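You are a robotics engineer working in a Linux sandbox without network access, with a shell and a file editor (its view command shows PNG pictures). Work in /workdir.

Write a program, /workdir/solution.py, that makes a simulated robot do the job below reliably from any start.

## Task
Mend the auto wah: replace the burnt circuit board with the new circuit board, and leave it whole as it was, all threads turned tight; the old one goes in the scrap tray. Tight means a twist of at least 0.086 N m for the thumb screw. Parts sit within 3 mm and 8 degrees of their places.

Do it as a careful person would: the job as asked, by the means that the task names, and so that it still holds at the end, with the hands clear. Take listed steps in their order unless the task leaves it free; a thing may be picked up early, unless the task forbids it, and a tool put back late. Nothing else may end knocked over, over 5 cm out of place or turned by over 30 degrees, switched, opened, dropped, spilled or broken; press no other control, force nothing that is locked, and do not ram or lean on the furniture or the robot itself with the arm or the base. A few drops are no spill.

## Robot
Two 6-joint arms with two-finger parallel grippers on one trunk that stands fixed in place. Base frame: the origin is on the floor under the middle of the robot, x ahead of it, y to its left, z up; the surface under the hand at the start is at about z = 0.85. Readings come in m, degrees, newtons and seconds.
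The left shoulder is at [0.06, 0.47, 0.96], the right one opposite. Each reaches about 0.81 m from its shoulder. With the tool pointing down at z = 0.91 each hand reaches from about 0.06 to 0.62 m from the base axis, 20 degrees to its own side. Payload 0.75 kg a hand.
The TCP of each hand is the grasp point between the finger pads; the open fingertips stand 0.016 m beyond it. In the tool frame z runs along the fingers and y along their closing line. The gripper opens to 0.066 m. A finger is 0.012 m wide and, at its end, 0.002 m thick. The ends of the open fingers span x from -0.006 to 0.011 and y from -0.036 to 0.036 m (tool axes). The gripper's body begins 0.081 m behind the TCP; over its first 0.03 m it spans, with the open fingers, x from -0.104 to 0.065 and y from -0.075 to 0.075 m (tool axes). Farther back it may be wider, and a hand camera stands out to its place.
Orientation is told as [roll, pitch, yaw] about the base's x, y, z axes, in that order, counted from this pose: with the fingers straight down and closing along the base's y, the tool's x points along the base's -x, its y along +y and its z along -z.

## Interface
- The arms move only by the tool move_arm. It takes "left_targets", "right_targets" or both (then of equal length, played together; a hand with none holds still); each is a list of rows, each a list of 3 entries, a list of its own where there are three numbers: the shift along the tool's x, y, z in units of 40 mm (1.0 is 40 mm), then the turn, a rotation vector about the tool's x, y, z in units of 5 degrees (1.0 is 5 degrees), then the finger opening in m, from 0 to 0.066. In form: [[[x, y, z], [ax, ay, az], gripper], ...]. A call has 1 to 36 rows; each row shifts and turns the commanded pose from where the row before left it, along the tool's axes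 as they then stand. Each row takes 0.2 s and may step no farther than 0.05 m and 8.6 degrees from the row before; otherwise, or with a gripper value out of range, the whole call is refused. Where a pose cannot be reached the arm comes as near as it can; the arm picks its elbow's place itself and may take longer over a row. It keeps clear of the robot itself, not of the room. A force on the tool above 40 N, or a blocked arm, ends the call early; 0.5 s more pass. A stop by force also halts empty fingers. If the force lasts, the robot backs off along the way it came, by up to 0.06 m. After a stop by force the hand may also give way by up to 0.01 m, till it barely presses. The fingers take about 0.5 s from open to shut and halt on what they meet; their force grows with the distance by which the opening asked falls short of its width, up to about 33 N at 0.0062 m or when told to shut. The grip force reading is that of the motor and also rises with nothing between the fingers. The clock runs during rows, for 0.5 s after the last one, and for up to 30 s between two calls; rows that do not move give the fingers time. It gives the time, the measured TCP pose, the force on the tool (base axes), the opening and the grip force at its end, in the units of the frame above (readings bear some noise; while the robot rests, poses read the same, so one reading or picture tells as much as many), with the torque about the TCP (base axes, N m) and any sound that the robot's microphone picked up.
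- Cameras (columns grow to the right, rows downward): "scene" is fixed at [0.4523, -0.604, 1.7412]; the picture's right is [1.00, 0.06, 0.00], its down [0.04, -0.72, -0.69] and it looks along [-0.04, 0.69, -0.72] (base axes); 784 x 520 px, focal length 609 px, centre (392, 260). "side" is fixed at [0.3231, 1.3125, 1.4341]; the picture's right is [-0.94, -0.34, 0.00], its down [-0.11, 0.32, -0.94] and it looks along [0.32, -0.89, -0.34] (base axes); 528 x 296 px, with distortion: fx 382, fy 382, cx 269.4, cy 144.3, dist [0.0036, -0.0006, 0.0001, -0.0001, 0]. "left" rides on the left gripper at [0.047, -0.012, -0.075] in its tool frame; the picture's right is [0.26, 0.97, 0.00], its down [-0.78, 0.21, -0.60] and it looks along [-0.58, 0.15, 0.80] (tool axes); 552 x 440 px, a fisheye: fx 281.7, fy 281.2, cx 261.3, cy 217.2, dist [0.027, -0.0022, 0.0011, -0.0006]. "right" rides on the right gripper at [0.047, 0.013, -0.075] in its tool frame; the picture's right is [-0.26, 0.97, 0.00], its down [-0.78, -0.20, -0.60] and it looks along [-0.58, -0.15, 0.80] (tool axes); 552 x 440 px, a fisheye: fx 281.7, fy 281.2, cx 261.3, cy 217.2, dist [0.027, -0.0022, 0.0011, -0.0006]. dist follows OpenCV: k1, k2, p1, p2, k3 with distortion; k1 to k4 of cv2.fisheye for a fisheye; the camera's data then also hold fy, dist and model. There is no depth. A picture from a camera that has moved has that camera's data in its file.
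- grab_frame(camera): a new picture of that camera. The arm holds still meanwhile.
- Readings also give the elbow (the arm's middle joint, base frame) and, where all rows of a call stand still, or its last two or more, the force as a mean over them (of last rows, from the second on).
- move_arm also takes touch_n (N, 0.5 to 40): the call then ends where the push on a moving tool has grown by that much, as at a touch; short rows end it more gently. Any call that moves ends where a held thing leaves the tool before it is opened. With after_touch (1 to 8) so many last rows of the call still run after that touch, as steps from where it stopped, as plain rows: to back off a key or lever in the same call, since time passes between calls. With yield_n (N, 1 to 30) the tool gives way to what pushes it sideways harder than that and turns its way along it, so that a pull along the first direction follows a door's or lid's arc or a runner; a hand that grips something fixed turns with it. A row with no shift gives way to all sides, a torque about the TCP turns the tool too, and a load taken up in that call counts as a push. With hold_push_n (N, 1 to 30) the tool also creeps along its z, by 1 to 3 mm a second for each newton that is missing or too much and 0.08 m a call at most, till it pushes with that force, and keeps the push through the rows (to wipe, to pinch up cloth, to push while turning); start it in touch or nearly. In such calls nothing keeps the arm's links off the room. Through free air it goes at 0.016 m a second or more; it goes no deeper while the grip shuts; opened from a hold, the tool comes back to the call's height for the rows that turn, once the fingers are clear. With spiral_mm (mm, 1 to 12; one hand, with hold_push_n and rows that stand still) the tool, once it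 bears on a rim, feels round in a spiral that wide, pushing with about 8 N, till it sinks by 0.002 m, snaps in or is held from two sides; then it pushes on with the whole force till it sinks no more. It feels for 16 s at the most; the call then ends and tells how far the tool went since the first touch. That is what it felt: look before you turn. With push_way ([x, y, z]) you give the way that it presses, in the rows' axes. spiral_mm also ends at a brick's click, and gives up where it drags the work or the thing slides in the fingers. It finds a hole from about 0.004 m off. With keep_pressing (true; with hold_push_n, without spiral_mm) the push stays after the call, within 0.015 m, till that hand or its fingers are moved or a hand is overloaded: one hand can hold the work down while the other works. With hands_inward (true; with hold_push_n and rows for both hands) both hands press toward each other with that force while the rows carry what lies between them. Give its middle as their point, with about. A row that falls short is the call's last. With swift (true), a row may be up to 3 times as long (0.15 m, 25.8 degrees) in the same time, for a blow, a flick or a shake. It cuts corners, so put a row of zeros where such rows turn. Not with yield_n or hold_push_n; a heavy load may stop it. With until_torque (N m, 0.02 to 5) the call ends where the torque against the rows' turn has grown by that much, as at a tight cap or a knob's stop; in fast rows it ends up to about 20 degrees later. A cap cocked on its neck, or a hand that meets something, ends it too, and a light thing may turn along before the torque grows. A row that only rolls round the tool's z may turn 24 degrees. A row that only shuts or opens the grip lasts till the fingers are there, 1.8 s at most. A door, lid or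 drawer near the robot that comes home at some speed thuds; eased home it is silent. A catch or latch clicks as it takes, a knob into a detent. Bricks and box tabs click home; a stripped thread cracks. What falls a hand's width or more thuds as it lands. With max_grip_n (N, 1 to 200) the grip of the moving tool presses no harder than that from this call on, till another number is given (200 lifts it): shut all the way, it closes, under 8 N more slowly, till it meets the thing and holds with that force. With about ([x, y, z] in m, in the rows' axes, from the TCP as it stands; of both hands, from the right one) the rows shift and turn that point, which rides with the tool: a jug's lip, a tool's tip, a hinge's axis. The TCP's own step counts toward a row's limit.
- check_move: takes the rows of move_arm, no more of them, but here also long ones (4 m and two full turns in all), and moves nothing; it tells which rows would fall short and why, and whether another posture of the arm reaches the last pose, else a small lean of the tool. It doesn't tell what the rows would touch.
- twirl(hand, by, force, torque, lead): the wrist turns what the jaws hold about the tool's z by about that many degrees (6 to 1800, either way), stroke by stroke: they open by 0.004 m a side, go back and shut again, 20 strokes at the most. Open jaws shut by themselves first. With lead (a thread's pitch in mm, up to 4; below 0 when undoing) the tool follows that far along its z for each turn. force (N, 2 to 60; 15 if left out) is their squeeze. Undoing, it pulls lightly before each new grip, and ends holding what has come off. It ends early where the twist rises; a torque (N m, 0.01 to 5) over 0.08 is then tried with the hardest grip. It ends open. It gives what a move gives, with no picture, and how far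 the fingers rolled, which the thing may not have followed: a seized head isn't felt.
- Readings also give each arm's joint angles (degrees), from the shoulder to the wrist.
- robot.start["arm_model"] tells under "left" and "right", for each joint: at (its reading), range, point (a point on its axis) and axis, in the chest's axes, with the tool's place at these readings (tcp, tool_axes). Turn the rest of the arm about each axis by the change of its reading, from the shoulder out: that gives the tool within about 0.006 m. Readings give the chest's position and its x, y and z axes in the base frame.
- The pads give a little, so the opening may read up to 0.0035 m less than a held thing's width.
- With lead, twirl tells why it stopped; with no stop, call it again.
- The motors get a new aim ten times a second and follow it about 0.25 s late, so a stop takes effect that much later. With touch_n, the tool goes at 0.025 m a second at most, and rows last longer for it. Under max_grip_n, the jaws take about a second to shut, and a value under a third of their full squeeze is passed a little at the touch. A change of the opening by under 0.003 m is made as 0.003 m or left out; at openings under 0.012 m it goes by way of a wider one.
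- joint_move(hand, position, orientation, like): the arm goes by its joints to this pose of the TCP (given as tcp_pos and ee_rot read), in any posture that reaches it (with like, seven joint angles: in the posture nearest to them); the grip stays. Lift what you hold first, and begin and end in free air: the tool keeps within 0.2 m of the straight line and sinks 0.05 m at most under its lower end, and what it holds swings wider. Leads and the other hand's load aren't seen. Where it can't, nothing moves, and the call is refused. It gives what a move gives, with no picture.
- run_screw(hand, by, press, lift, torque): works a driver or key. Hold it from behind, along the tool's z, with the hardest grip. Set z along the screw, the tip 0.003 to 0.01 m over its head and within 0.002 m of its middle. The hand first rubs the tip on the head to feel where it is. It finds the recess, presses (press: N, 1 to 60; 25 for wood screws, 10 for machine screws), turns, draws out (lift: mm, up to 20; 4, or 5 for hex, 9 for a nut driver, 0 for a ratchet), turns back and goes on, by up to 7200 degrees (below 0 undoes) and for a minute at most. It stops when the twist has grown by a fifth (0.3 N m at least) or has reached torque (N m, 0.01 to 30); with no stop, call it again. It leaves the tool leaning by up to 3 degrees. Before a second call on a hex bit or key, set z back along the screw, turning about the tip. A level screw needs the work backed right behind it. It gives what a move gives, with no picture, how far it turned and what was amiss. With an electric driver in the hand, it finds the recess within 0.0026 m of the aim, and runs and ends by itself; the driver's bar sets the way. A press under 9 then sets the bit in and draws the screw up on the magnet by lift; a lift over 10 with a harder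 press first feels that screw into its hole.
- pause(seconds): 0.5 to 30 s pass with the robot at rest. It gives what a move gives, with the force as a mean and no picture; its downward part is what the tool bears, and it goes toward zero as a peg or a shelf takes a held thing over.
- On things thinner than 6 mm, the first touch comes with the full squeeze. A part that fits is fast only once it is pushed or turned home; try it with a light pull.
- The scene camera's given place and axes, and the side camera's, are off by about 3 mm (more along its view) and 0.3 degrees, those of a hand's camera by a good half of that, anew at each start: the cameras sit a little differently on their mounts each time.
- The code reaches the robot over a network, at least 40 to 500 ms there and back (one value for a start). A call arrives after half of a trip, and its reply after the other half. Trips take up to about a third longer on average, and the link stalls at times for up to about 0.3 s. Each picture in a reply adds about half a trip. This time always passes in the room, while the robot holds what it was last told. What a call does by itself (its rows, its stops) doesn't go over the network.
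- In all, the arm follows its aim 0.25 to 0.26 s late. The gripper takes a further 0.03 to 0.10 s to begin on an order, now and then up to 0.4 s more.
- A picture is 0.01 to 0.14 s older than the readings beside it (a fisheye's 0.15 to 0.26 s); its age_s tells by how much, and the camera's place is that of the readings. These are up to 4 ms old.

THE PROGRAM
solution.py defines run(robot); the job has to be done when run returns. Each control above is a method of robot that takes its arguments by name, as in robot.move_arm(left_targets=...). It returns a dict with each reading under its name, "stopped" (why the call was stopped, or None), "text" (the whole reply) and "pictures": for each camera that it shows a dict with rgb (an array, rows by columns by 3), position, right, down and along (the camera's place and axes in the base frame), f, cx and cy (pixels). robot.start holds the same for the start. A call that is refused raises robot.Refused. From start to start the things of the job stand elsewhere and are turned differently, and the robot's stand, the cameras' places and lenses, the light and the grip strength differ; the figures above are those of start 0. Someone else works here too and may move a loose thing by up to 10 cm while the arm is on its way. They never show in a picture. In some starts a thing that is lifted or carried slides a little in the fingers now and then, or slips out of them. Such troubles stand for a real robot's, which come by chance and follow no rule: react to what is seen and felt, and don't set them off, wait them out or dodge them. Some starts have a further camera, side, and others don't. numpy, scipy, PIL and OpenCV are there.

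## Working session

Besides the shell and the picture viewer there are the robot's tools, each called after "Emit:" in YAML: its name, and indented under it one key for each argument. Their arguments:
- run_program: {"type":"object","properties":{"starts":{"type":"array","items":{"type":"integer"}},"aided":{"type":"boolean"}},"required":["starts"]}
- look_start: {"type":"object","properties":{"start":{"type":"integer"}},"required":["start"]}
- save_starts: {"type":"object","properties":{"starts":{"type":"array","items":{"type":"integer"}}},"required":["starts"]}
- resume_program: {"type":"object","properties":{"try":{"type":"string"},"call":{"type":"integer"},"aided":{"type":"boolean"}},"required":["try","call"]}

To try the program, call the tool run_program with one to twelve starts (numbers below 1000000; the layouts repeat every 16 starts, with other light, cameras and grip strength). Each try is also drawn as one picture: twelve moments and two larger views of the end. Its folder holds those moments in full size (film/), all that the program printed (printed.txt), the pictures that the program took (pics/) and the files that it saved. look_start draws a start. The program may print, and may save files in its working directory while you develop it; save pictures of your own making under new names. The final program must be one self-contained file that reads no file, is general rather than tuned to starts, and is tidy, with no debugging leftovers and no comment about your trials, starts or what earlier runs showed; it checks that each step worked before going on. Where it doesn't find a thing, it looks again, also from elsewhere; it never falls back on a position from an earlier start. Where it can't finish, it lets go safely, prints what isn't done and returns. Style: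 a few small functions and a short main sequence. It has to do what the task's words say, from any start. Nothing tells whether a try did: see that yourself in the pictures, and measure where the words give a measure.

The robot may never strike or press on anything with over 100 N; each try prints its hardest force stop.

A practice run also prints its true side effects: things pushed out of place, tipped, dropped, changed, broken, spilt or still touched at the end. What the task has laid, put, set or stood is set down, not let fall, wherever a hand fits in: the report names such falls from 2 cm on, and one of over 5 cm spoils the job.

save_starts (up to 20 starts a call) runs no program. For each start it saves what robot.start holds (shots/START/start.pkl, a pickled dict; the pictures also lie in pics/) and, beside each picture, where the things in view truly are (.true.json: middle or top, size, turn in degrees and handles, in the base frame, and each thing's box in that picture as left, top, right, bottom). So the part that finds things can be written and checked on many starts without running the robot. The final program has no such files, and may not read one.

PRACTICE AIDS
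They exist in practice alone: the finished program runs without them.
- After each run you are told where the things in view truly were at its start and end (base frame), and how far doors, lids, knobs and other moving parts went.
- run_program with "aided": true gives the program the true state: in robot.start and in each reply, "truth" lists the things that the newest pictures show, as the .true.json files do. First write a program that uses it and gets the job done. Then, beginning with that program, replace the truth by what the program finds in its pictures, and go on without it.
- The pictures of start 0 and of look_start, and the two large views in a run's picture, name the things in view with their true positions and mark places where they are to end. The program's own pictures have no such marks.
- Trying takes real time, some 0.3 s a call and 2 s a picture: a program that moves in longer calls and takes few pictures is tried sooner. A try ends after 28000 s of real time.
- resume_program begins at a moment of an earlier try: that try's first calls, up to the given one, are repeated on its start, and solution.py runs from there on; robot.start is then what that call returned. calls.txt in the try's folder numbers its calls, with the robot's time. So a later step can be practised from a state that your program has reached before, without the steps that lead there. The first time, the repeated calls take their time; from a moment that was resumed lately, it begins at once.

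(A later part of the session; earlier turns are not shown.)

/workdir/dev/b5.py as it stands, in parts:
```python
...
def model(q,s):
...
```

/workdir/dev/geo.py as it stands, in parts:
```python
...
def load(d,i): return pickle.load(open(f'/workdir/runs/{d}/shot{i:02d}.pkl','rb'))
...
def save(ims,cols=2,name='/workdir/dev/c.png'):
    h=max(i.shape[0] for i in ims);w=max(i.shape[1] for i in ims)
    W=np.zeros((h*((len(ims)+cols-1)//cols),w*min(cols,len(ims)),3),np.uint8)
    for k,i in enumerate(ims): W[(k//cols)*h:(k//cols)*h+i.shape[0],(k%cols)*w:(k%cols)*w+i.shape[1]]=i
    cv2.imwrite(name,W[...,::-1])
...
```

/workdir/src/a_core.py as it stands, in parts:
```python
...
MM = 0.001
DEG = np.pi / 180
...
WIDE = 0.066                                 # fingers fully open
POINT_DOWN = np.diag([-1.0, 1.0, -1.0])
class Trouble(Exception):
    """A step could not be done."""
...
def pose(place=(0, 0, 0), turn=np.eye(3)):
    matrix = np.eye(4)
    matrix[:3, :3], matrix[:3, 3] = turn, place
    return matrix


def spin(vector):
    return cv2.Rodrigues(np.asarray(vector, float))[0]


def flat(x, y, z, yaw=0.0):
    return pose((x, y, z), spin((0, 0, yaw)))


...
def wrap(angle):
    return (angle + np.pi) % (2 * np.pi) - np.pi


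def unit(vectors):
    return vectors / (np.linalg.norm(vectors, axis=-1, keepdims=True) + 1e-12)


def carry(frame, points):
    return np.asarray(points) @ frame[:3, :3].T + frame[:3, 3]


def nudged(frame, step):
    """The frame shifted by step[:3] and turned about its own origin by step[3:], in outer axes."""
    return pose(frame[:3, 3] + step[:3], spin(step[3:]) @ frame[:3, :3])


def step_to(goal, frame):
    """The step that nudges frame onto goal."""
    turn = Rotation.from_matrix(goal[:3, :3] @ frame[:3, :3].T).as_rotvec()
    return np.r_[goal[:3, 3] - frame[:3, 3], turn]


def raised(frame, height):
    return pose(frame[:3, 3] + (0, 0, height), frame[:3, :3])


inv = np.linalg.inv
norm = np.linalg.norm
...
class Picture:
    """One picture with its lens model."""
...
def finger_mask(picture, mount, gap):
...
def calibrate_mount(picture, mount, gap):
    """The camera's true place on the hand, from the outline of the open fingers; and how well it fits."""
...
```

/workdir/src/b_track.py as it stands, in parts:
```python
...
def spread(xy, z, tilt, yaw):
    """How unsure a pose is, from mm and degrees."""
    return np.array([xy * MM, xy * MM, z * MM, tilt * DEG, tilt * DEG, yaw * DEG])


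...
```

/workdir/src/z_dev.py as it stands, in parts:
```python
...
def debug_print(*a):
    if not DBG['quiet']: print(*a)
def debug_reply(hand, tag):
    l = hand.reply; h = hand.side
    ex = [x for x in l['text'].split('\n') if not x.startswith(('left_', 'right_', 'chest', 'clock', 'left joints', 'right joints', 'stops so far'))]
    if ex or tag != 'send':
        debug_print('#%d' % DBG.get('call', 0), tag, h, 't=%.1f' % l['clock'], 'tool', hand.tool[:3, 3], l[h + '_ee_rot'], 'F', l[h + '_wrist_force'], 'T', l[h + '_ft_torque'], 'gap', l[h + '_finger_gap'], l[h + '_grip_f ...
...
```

View /workdir/start0/pics/000_scene.png

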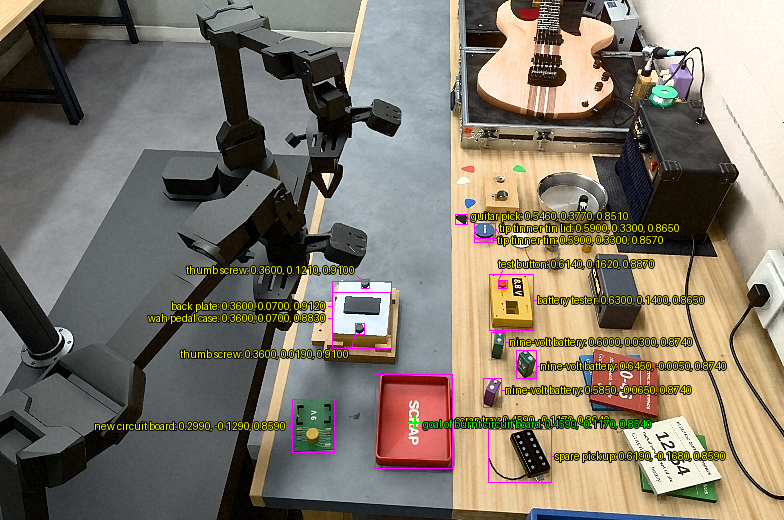

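View /workdir/dev/c.png

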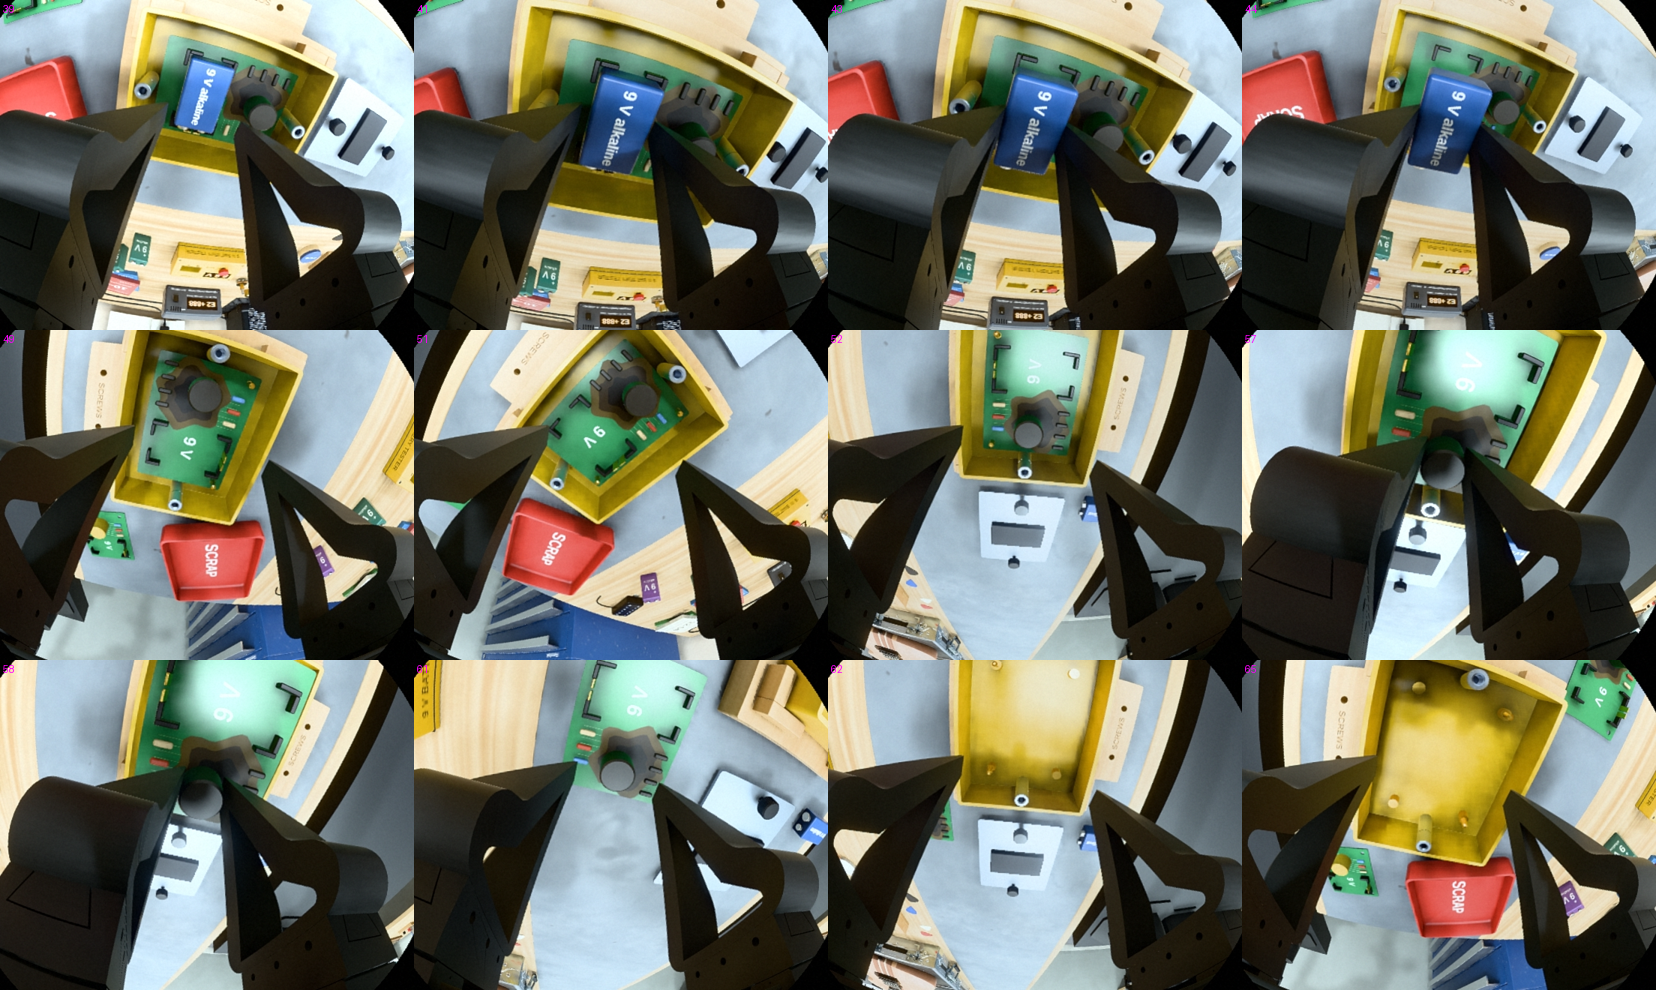

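```bash
cd /workdir && python3 - <<'E'
import pickle,numpy as np,glob
from PIL import Image
s=pickle.load(open('shots/0/start.pkl','rb'))
for k,v in s['arm_model']['left'].items(): print(k,v)
ims=[]
for i in range(16):
    s=pickle.load(open(f'shots/{i}/start.pkl','rb'))
    print(i,np.round(s['pictures']['scene']['position'],2),s['left_tcp_pos'],s['left_ee_rot'],s['right_tcp_pos'],s['right_ee_rot'],'side' in s['pictures'] and np.round(s['pictures']['side']['position'],2))
    if 'side' in s['pictures']: ims.append(Image.fromarray(s['pictures']['side']['rgb']))
ims=ims[:6]
W=Image.new('RGB',(528*3,296*2))
for k,im in enumerate(ims): W.paste(im,((k%3)*528,(k//3)*296))
W.save('dev/c.png')
E
cat runs/011_start3/printed.txt | cut -c1-200 | head -40; grep -h "look left" runs/00[6-9]*/printed.txt runs/010*/printed.txt | head -40
```

```text
at [49.88, 6.24, 0.0, 71.76, 0.16, 102.9, 49.7]
range [[-175.0, 175.0], [-104.0, 70.0], [0.0, 0.0], [2.0, 178.0], [-175.0, 175.0], [-105.0, 126.0], [-175.0, 175.0]]
point [[0.06, 0.47, -0.048], [0.06, 0.47, 0.0], [0.06, 0.47, 0.0], [0.1191, 0.3998, 0.2918], [0.2452, 0.2502, 0.3333], [0.3082, 0.1754, 0.3541], [0.307, 0.1765, 0.2494]]
axis [[0.0, 0.0, -1.0], [0.7647, 0.6444, 0.0], [0.0, 0.0, 0.0], [0.7647, 0.6444, 0.0], [-0.6303, 0.748, -0.2079], [0.765, 0.644, -0.0027], [0.0122, -0.0103, 0.9999]]
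slides [False, False, False, False, False, False, False]
tcp [0.3059, 0.1775, 0.1544]
tool_axes [[-0.9999, 0.0029, 0.0114], [0.003, 0.9999, 0.0102], [-0.0114, 0.0103, -0.9999]]
0 [ 0.45 -0.6   1.74] [0.306, 0.1775, 1.1143] [0.6, 0.7, -0.2] [0.2784, -0.0779, 1.0869] [-0.7, 0.4, 0.2] [0.32 1.31 1.43]
1 [0.8  1.12 1.84] [0.2968, 0.1931, 1.0879] [0.7, 0.5, -0.1] [0.2814, -0.0632, 1.1117] [-0.8, 0.5, 0.3] [ 0.43 -0.78  1.29]
2 [ 0.53 -0.72  1.48] [0.2984, 0.1891, 1.1275] [0.6, 0.6, -0.2] [0.2854, -0.0443, 1.0864] [-0.9, 0.5, 0.2] [0.19 1.29 1.48]
3 [ 0.34 -0.78  1.33] [0.2667, 0.1124, 1.0872] [0.8, 0.5, -0.1] [0.2762, -0.0848, 1.1157] [-0.7, 0.5, 0.3] [0.27 1.67 1.42]
4 [ 0.71 -0.45  1.84] [0.3071, 0.1747, 1.0874] [0.6, 0.6, -0.2] [0.2782, -0.0749, 1.0866] [-0.9, 0.5, 0.2] [-0.17  1.47  1.5 ]
5 [ 0.5  -0.49  1.91] [0.2718, 0.0982, 1.0868] [0.8, 0.4, -0.2] [0.3007, -0.1861, 1.0879] [-0.6, 0.6, 0.2] [ 0.98 -0.79  1.35]
6 [ 0.86 -0.63  1.78] [0.281, 0.0675, 1.0866] [0.8, 0.4, -0.2] [0.3944, -0.321, 1.0884] [-0.1, 0.7, 0.0] [ 0.28 -0.88  1.38]
7 [0.48 1.31 2.1 ] [0.2697, 0.103, 1.0874] [0.7, 0.5, -0.3] [0.2621, -0.1198, 1.1215] [-0.7, 0.4, 0.2] [ 0.68 -0.84  1.3 ]
8 [ 0.55 -0.66  1.63] [0.3361, 0.2481, 1.0877] [0.5, 0.7, 0.0] [0.2833, -0.0536, 1.086] [-0.9, 0.6, 0.3] [0.13 1.31 1.43]
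9 [ 0.36 -0.72  1.32] [0.3315, 0.2547, 1.0878] [0.5, 0.8, -0.1] [0.2875, -0.0274, 1.0858] [-0.9, 0.5, 0.2] [-0.07  1.27  1.32]
10 [ 0.48 -0.68  1.69] [0.2764, 0.0844, 1.0866] [0.8, 0.4, -0.1] [0.3112, -0.1676, 1.0874] [-0.7, 0.5, 0.2] [0.73 1.32 1.31]
11 [ 0.72 -0.58  1.75] [0.3776, 0.3164, 1.0877] [0.3, 0.8, -0.1] [0.2855, -0.0437, 1.0865] [-0.8, 0.5, 0.2] [0.39 1.76 1.51]
12 [ 0.88 -0.64  2.09] [0.3327, 0.2535, 1.0875] [0.6, 0.7, -0.1] [0.285, -0.046, 1.0862] [-0.9, 0.4, 0.2] [ 0.51 -0.67  1.49]
13 [ 0.51 -0.63  1.81] [0.2781, 0.0779, 1.0865] [0.8, 0.4, -0.1] [0.3083, -0.172, 1.0874] [-0.7, 0.6, 0.3] [ 0.75 -0.91  1.28]
14 [ 0.72 -0.48  1.83] [0.3104, 0.1684, 1.0875] [0.6, 0.6, -0.2] [0.2863, -0.0369, 1.0864] [-0.8, 0.4, 0.2] [0.02 1.18 1.46]
15 [ 0.93 -0.51  1.78] [0.2999, 0.1876, 1.0876] [0.7, 0.6, -0.2] [0.272, -0.0961, 1.1184] [-0.7, 0.4, 0.2] [ 0.44 -0.82  1.3 ]
mount [ 0.0443 -0.0139 -0.0745] 0.9852941176470589
[0.362  0.1225 0.931 ]
screw [0.3601 0.0189 0.9111] 0.8125
screw [0.3602 0.019  0.912 ] 0.65625
screw [0.3599 0.0184 0.9126] 0.78125
screw [0.36   0.0184 0.9135] 0.71875
screw [0.36   0.0183 0.9139] 0.71875
screw [0.36   0.0183 0.9147] 0.71875
screw [0.3599 0.0181 0.9155] 0.8125
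screw [0.36   0.0183 0.916 ] 0.75
   TRUE thumb screw [0.359, 0.121, 0.914] [0.016, 0.016, 0.022] -155.0 0 [0.903, 0.925]
   TRUE thumb screw [0.359, 0.019, 0.914] [0.016, 0.016, 0.022] 26.0 0 [0.903, 0.925]
   miss [-1.9 -0.8  2.  -0.  -0.2  0. ]
   miss [ 1.2 -0.5  1.7 -0.3 -0.1 -0.1]
   miss [ 0.4 -0.7  1.4 -0.2 -0.2  0. ]
   shot 26 #241  t=362.4
   look left [ 1.5 -0.5 -1.6  1.3 -2.1 -1.2] [('plate', 0.96), ('screw1', 1.0), ('screw-1', 0.74)]
   miss [ 0.2  0.3 -1.1  0.1  0.1  0. ]
   miss [ 0.3  0.2  0.3 -0.1 -0.  -0.1]
#244 grip left t=366.2 tool [0.3615 0.0705 0.9283] [-1.1, 2.2, 1.2] F [-0.9, 1.4, 3.2] T [0.44, -0.05, 0.01] gap 0.0353 33.7 
   shot 27 #246  t=367.3
   shot 28 #249  t=371.5
   TRUE back plate [0.361, 0.068, 0.948] [0.119, 0.094, 0.014] -90.0 0 [0.941, 0.955]
   TRUE thumb screw [0.361, 0.119, 0.946] [0.016, 0.016, 0.022] -155.0 0 [0.935, 0.956]
   TRUE thumb screw [0.361, 0.017, 0.946] [0.016, 0.016, 0.022] 26.0 0 [0.935, 0.957]
   TRUE wah pedal case [0.36, 0.07, 0.883] [0.119, 0.094, 0.05] -90.0 0 [0.858, 0.908]
   shot 29 #254  t=377.0
   miss [ 0.6  0.4  0.7 -0.1 -0.1  0.1]
   miss [ 0.4  0.7 -0.8  0.1  0.1  0. ]
#256 down left t=379.1 tool [0.3596 0.2393 0.8753] [-1.4, 2.0, 1.1] F [4.3, -2.4, -5.4] T [0.15, 0.05, -0.07] gap 0.0353 33.3 
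   shot 30 #258  t=380.2
   TRUE back plate [0.358, 0.24, 0.86] [0.119, 0.094, 0.014] -91.0 0 [0.853, 0.868]
   TRUE thumb screw [0.358, 0.291, 0.861] [0.016, 0.016, 0.022] -156.0 0 [0.85, 0.872]
   TRUE thumb screw [0.356, 0.189, 0.861] [0.016, 0.016, 0.022] 25.0 2 [0.85, 0.872]
   shot 31 #263  t=384.8
   TRUE new circuit board [0.289, -0.105, 0.859] [0.09, 0.066, 0.018] -79.0 0 [0.85, 0.868]
   TRUE blue battery [0.359, 0.054, 0.894] [0.026, 0.048, 0.017] -91.0 0 [0.886, 0.903]
   TRUE back plate [0.358, 0.24, 0.857] [0.119, 0.094, 0.014] -91.0 0 [0.85, 0.864]
   TRUE thumb screw [0.358, 0.291, 0.861] [0.016, 0.016, 0.022] -156.0 0 [0.85, 0.872]
   TRUE thumb screw [0.356, 0.189, 0.861] [0.016, 0.016, 0.022] 25.0 0 [0.85, 0.872]
   look left [ 1.7 -1.3 -0.5  1.9 -1.8 -1.6] [('plate', np.float64(0.94)), ('screw1', np.float64(1.0)), ('screw-1', np.float64(1.0))]
   look left [ 1.4 -1.  -0.9  2.  -1.7 -1.7] [('plate', np.float64(0.97)), ('screw1', np.float64(1.0)), ('screw-1', np.float64(0.96))]
   look left [ 1.3 -0.9 -0.9  2.  -1.4 -1.8] [('plate', np.float64(0.91)), ('screw1', np.float64(0.75)), ('screw-1', np.float64(1.0))]
   look left [ 1.5 -1.3 -0.4  1.9 -1.8 -1.6] [('plate', 0.94), ('screw1', 0.97), ('screw-1', 1.0)]
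   look left [ 1.5 -0.7 -0.9  2.  -1.5 -1.7] [('plate', 0.96), ('screw1', 1.0), ('screw-1', 1.0)]
   look left [ 1.3 -0.9 -0.8  2.  -1.6 -1.8] [('plate', 0.91), ('screw1', 0.75), ('screw-1', 1.0)]
   look left [ 1.3 -0.9 -0.8  2.  -1.6 -1.8] [('plate', 0.91), ('screw1', 0.75), ('screw-1', 1.0)]
   look left [ 0.9 -1.2 -1.   1.7 -2.1 -1.8] [('plate', 0.57), ('screw1', 0.97), ('screw-1', 1.0)]
   look left [ 1.3 -0.9 -0.8  2.  -1.6 -1.8] [('plate', 0.91), ('screw1', 0.75), ('screw-1', 1.0)]
   look left [ 0.9 -0.7 -0.7  1.9 -2.  -1.9] [('plate', 0.9), ('screw-1', 0.97), ('screw1', 0.82)]
   look left [ 1.  -0.1 -0.9  1.8 -1.9 -1.9] [('plate', 0.91), ('screw-1', 0.97), ('screw1', 0.81)]
   look left [ 1.  -1.1 -1.2  1.8 -1.9 -1.8] [('plate', 0.94), ('screw-1', 0.97), ('screw1', 0.91)]
   look left [ 0.8 -0.1 -0.8  1.8 -2.  -1.7] [('plate', 0.82), ('screw-1', 1.0), ('screw1', 0.8)]
   look left [ 0.3 -0.3 -1.1  1.8 -2.  -1.9] [('plate', 0.93), ('screw-1', 1.0), ('screw1', 0.97)]
   look left [ 0.5 -0.2 -1.   1.7 -2.  -1.8] [('plate', 0.87), ('screw-1', 0.97), ('screw1', 0.78)]
   look left [ 0.2 -0.5 -0.9  1.9 -2.  -1.8] [('plate', 0.93), ('screw-1', 1.0), ('screw1', 0.91)]
   look left [ 0.6 -0.4 -0.8  1.8 -1.9 -1.6] [('plate', 0.92), ('screw-1', 0.97), ('screw1', 0.81)]
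   look left [ 0.6 -0.6 -0.9  1.8 -2.  -1.4] [('plate', 0.88), ('screw-1', 1.0), ('screw1', 0.81)]
   look left [ 1.6 -0.8 -1.   1.8 -1.8 -2. ] [('plate', 0.93), ('screw-1', 0.97), ('screw1', 0.88)]
   look left [ 1.2 -0.4 -0.8  1.8 -2.  -1.8] [('plate', 0.92), ('screw-1', 0.94), ('screw1', 0.84)]
   look left [ 1.4 -0.4 -0.9  1.8 -2.  -1.9] [('plate', 0.93), ('screw-1', 1.0), ('screw1', 0.81)]
   look left [ 0.4 -0.6 -0.8  1.8 -1.9 -1.3] [('plate', 0.92), ('screw-1', 1.0), ('screw1', 0.88)]
   look left [ 1.1 -0.1 -1.   1.8 -2.  -1.8] [('plate', 0.92), ('screw-1', 0.97), ('screw1', 0.84)]
   look left [ 1.5 -0.5 -1.6  1.3 -2.1 -1.2] [('plate', 0.96), ('screw1', 1.0), ('screw-1', 0.74)]
```

View /workdir/dev/c.png

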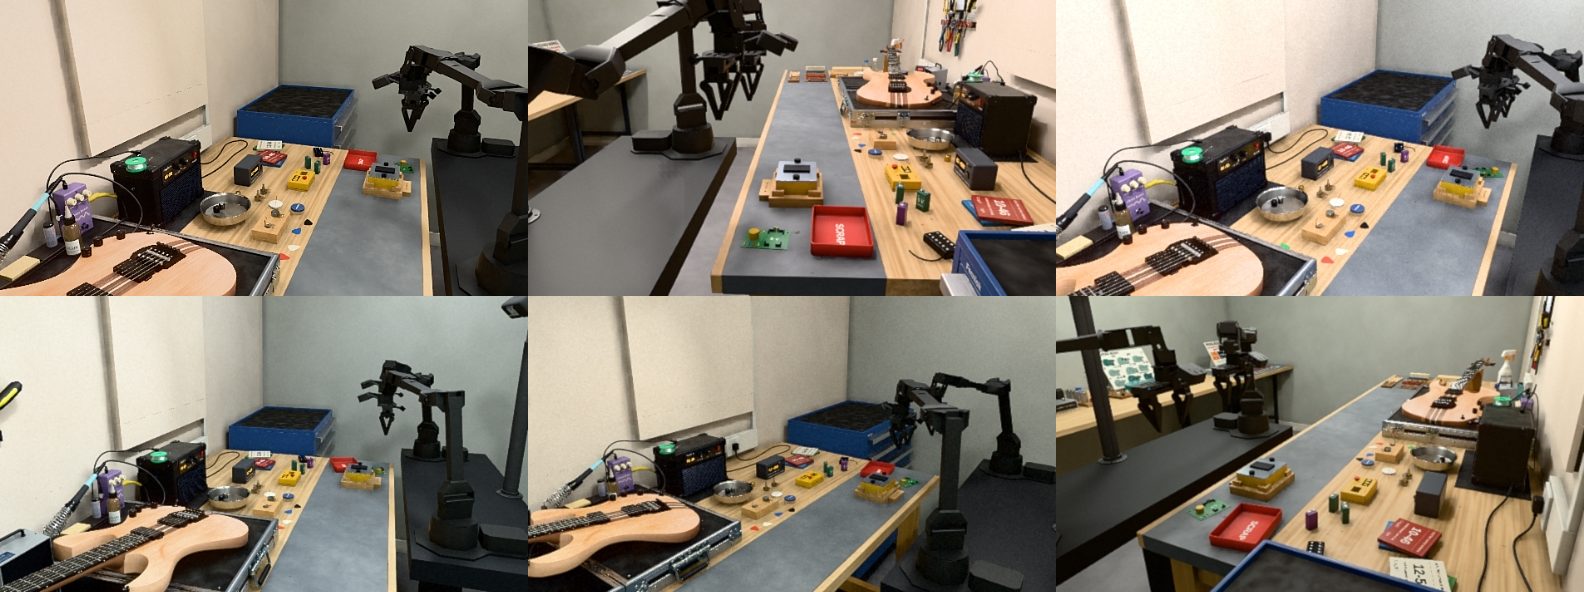

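```bash
cd /workdir && cat > src/d_hand.py <<'E'


# ---------------------------------------------------------------- the hands

PLAY = np.array([0.20, 0.68, 0.40, 0.21, 0.19, 0.20]) * DEG     # how far each joint trails its aim
COARSE = np.array([0.3, 0, 0.4, 0, 0, 0]) * DEG                 # smaller turns of these are left to the wrist
FOCUS = pose((0, 0, 20 * MM))                                   # the point of the tool that is steered
WRIST = 0.2                                                     # behind the TCP
REACH = 0.598                                                   # from shoulder to wrist
ROLL = 165 * DEG                                                # of the last joint, either way
TRAVEL = RIM + 62 * MM                                          # TCP height at which a held thing clears all others


def upright(place, yaw):
    return flat(*place, yaw) @ pose(turn=POINT_DOWN)


def heading(tool):
    _, _, z, w = Rotation.from_matrix(tool[:3, :3] @ POINT_DOWN).as_quat()
    return 2 * np.arctan2(z, w)


def azimuth(vectors):
    return np.arctan2(vectors[..., 1], vectors[..., 0])


class Hand:
    """One arm. It takes true poses; error is what its readings are off by, bias what they trail the aim by."""

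    def __init__(self, robot, side):
        self.robot, self.side = robot, side
        self.model = robot.start["arm_model"][side]
        self.shoulder = np.add(self.model["point"][1], robot.start["chest position"])
        self.error, self.bias = np.zeros(6), np.zeros(6)
        self.note(robot.start)
        self.aim, self.opening = upright(self.read[:3, 3], 0), WIDE
        self.mount, self.mount_fit = inv(self.read) @ Picture(robot.start["pictures"][side]).frame, 0
        self.rest = upright(self.shoulder * (1, 0.9, 1) + (0.24, 0, 0.11), 0)

    def note(self, reply):
        self.reply = reply
        turn = Rotation.from_euler("xyz", reply[self.side + "_ee_rot"], degrees=True).as_matrix()
        self.read = pose(reply[self.side + "_tcp_pos"], turn @ POINT_DOWN)
        self.gap = reply[self.side + "_finger_gap"]
        self.joints = np.array(reply[self.side + "_joint angles"]) * DEG

    @property
    def tool(self):
        return nudged(self.read, self.error)

    def jacobian(self, offset=np.zeros(3)):
        frame, axes, points = np.eye(4), [], []
        for axis, point, at, angle in zip(self.model["axis"], self.model["point"], self.model["at"], self.joints):
            if any(axis):
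                axes.append(frame[:3, :3] @ axis)
                points.append(carry(frame, point))
                frame = frame @ pose(point, spin(np.multiply(axis, angle - at * DEG))) @ pose(np.negative(point))
        return np.c_[np.cross(axes, carry(frame, self.model["tcp"]) + offset - np.array(points)), axes].T

    def arm(self, tools):
        """From the shoulder to the wrist, for poses of the tool."""
        return tools[..., :3, 3] - self.error[:3] - WRIST * tools[..., :3, 2] @ spin(self.error[3:]) - self.shoulder

    def strain(self, tools):
        """How awkward it is to work at these level poses and just over them; infinite where it can't be done."""
        arm = self.arm(tools)
        stretch = norm(arm + (0, 0, 30 * MM), axis=-1)
        roll = wrap(azimuth(tools[..., :3, 1]) - np.pi / 2 - azimuth(arm))
        possible = (stretch < REACH) & (stretch > 0.34) & (abs(roll) < ROLL)
        return np.where(possible, 2 * np.maximum(1 - (REACH - stretch) / (30 * MM), 0) ** 2, np.inf)

    def reachable(self, goal):
        """The goal, leant outward as far as the arm's length needs."""
        for _ in range(4):
            arm = self.arm(goal)
            lean = np.cross(goal[:3, 2], unit(arm)) * max(norm(arm) - REACH, 0) / WRIST
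            goal = nudged(goal @ FOCUS, np.r_[0, 0, 0, lean]) @ inv(FOCUS)
        return goal

    def miss(self, goal):
        return step_to(goal @ FOCUS, self.tool @ FOCUS)

    def is_at(self, goal, margin):
        miss = self.miss(self.reachable(goal))
        return max(norm(miss[:2]), abs(miss[2]) / 3, norm(miss[3:5]) * 0.03, abs(miss[5]) * 0.07) < margin

    def send(self, aims, **options):
        """Move through these aims; the robot keeps its own aim on a grid of 0.1 mm."""
        for first in range(0, len(aims), 36):
            rows = []
            for aim in aims[first:first + 36]:
                aim, axes = pose(aim[:3, 3].round(4), aim[:3, :3]), self.aim[:3, :3]
                step, self.aim = step_to(aim, self.aim), aim
                rows.append([list(step[:3] @ axes / 0.04), list(step[3:] @ axes / (5 * DEG)), self.opening])
            self.note(self.robot.move_arm(**{self.side + "_targets": rows}, **options))
            debug_reply(self, "send")  # DEV
            if self.reply["stopped"]:
                self.aim = pose(self.read[:3, 3].round(4), self.read[:3, :3])
                if "until_torque" not in options:
                    raise Trouble(f"the {self.side} hand was stopped: {self.reply['stopped']}")
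                return

    def line(self, aim, pace):
        step = step_to(aim, self.aim)
        count = int(max(norm(step[:3]) / pace, norm(step[3:]) / (8 * DEG))) + 1
        return [nudged(self.aim, step * (k + 1) / count) for k in range(count)]

    def shift(self, goal, pace=15 * MM, touching=False):
        """Move straight to a pose, leading each joint by its play, and learn the bias from the outcome."""
        goal, before, slope = self.reachable(goal), self.read, self.jacobian()
        weighed = self.jacobian(self.tool[:3, 2] * FOCUS[2, 3]) / spread(0.2, 0.6, 1, 0.2)[:, None]
        wanted = self.miss(goal) / spread(0.2, 0.6, 1, 0.2)
        used = abs(np.linalg.solve(weighed, wanted)) >= COARSE
        turns = np.linalg.lstsq(weighed * used, wanted, rcond=None)[0]
        lead = PLAY * np.sign(turns) * (abs(turns) > 0.06 * DEG)
        step = step_to(goal, self.tool) if used.all() or max(abs(turns)) > 5 * DEG else slope @ turns
        self.send(self.line(nudged(before, step + slope @ lead + self.bias), pace))
        if not touching:
            self.bias += 0.4 * np.clip(step - step_to(self.read, before), -spread(3, 5, 1, 1), spread(3, 5, 1, 1))
        debug_print("   miss", (self.miss(goal) / spread(1, 1, 1, 1)).round(1), "bias", (self.bias / spread(1, 1, 1, 1)).round(1))  # DEV

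    def settle(self, goal, margin, tries=8):
        for _ in range(tries):
            if not self.is_at(goal, margin):
                self.shift(goal, 8 * MM)

    def rise(self):
        """Straight up out of the work, then on to the travel height."""
        for height in (25 * MM, 1):
            room = TRAVEL - self.tool[2, 3]
            if room > 4 * MM:
                self.shift(raised(self.tool, min(height, room)), 8 * MM)

    def fly(self, goal):
        """Go to a pose over the goal at travel height or above, by a way that the wrist's roll allows."""
        self.rise()
        goal = self.reachable(raised(goal, max(TRAVEL - goal[2, 3], 0)))
        ends = []
        for tool in (nudged(self.aim, self.error - self.bias), goal):
            arm, yaw = self.arm(tool), heading(tool)
            tilt = Rotation.from_matrix(spin((0, 0, -yaw)) @ tool[:3, :3] @ POINT_DOWN).as_rotvec()
            roll = self.joints[6] + wrap(yaw - azimuth(arm) - self.joints[6]) if not ends else wrap(yaw - azimuth(arm))
            ends.append(np.r_[carry(tool, (0, 0, -WRIST))[:2], tool[2, 3], azimuth(arm) + roll, tilt])
        way = ends[1] - ends[0]
        count = int(max(norm(way[:3]) / (25 * MM), (abs(way[3]) + norm(way[4:])) / (7 * DEG))) + 2
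        aims = []
        for x, y, z, yaw, *tilt in np.linspace(*ends, count + 1)[1:]:
            turn = spin((0, 0, yaw)) @ spin(tilt) @ POINT_DOWN
            tool = self.reachable(pose((x + WRIST * turn[0, 2], y + WRIST * turn[1, 2], z), turn))
            aims.append(nudged(nudged(tool, -self.error), self.bias))
        self.send(aims)

    def park(self):
        if not self.is_at(self.rest, 20 * MM):
            self.fly(self.rest)

    def grip(self, opening):
        """Open or shut the fingers, with no load left on the joints."""
        self.send(self.line(nudged(self.read, self.bias), 10 * MM))
        self.opening = opening
        self.send([self.aim] * 4)

    def roll(self, angle, pace=23 * DEG, **options):
        """Turn the last joint to this angle."""
        turn = self.joints[6] - angle
        count = int(abs(turn) / pace) + 1
        self.send([self.aim @ flat(0, 0, 0, turn * (k + 1) / count) for k in range(count)], **options)

    def wiggle(self, radius):
        """Circle outward and back under the load that the hand bears on."""
        angles = np.arange(1, 37) * np.pi / 4
        radii = radius * np.minimum(angles / angles[24], (angles[-1] - angles) / angles[5]).clip(0, 1)
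        self.send([pose((r * np.cos(a), r * np.sin(a), 0)) @ self.aim for r, a in zip(radii, angles)])

    def picture(self):
        self.note(self.robot.pause(seconds=0.5))
        picture = Picture(self.robot.grab_frame(camera=self.side)["pictures"][self.side])
        if self.gap > WIDE - MM and self.mount_fit < 0.9:
            mount, fit = calibrate_mount(picture, inv(self.read) @ picture.frame, self.gap)
            debug_print("   mount", self.side, mount[:3, 3], fit)  # DEV
            if fit > self.mount_fit:
                self.mount, self.mount_fit = mount, fit
        picture.hidden = finger_mask(picture, self.mount, self.gap)
        return picture
E
python3 - <<'E'
import pickle,numpy as np,glob
exec(''.join(open(f).read() for f in sorted(glob.glob('/workdir/src/[a-z]_*.py'))))
class R: pass
for i in range(16):
    r=R();r.start=pickle.load(open(f'/workdir/shots/{i}/start.pkl','rb'))
    o=[]
    for s in('left','right'):
        h=Hand(r,s);m,q=calibrate_mount(Picture(r.start['pictures'][s]),h.mount,h.gap)
        o+=[(step_to(m,h.mount)/spread(1,1,1,1)).round(1),round(q,2),round(h.joints[6]/DEG,1),round(wrap(heading(h.tool)-azimuth(h.arm(h.tool)))/DEG,1)]
    print(i,*o)
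E
```

```text
0 [-0.2  0.   2.6 -0.   0.1  0.1] 0.93 49.7 49.6 [ 1.8 -0.1 -0.3 -0.   0.  -0. ] 0.91 60.6 -60.7
1 [ 0.3  1.1  0.4  0.   0.  -0. ] 0.97 49.3 49.4 [-1.7  1.5  1.1 -0.  -0.1 -0.1] 0.91 61.1 -61.1
2 [ 1.4 -0.6 -1.2  0.   0.  -0. ] 0.96 49.4 49.4 [-0.3 -0.3 -0.4 -0.1 -0.  -0. ] 0.9 61.8 -61.9
3 [-3.9 -1.1  0.9  0.1  0.  -0.3] 0.96 59.8 59.8 [ 0.6  0.9  1.2 -0.1  0.   0. ] 0.99 60.4 -60.4
4 [ 1.3  2.  -1.9 -0.   0.  -0.1] 0.99 49.8 49.8 [ 0.8 -0.9 -0.5 -0.  -0.  -0. ] 0.96 60.8 -60.9
5 [-0.3  0.9 -2.2 -0.1 -0.  -0. ] 0.96 60.1 60.2 [-1.1 -1.4  2.5  0.  -0.  -0.1] 0.94 49.5 -49.5
6 [ 0.9  1.7  2.4 -0.   0.  -0.1] 1.0 61.0 61.0 [-1.1 -1.3 -1.6  0.1 -0.  -0.1] 0.97 23.8 -23.9
7 [ 0.7  0.1 -2.6  0.   0.  -0.2] 1.0 59.9 59.9 [-0.2 -0.8  3.   0.  -0.  -0.1] 0.94 59.7 -59.8
8 [ 2.4  0.  -2.7 -0.1  0.   0. ] 1.0 38.6 38.8 [-1.4 -1.1  1.7 -0.1 -0.  -0. ] 0.91 61.5 -61.5
9 [-0.9 -1.6 -0.2  0.1  0.  -0.1] 0.97 38.3 38.3 [-1.6  1.2 -2.3 -0.1 -0.1  0.1] 0.99 62.5 -62.6
10 [-1.3 -1.4  1.3 -0.   0.  -0.1] 1.0 60.5 60.6 [-0.8 -0.  -1.5  0.  -0.1 -0.1] 0.99 50.1 -50.1
11 [ 1.8 -0.4 -2.7 -0.1 -0.   0.1] 1.0 25.5 25.7 [-0.8 -2.3  0.4  0.1 -0.  -0.1] 0.88 61.9 -61.9
12 [ 3.1 -0.1 -0.3 -0.   0.  -0. ] 0.96 38.3 38.4 [-0.7  0.2 -2.   0.  -0.  -0.1] 0.97 61.8 -61.9
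13 [-0.9  1.   0.6 -0.1  0.1  0.1] 0.97 60.8 60.9 [ 2.6 -0.4 -0.5 -0.  -0.  -0.2] 0.94 49.8 -49.9
14 [-0.8  1.9  3.2 -0.   0.  -0.1] 0.99 50.0 50.1 [-0.7 -0.6  1.  -0.1 -0.  -0. ] 0.96 62.1 -62.2
15 [-0.4 -1.2  2.2 -0.1  0.   0.2] 0.99 49.4 49.5 [ 1.   1.8 -3.1  0.  -0.  -0.1] 0.97 60.2 -60.3
```

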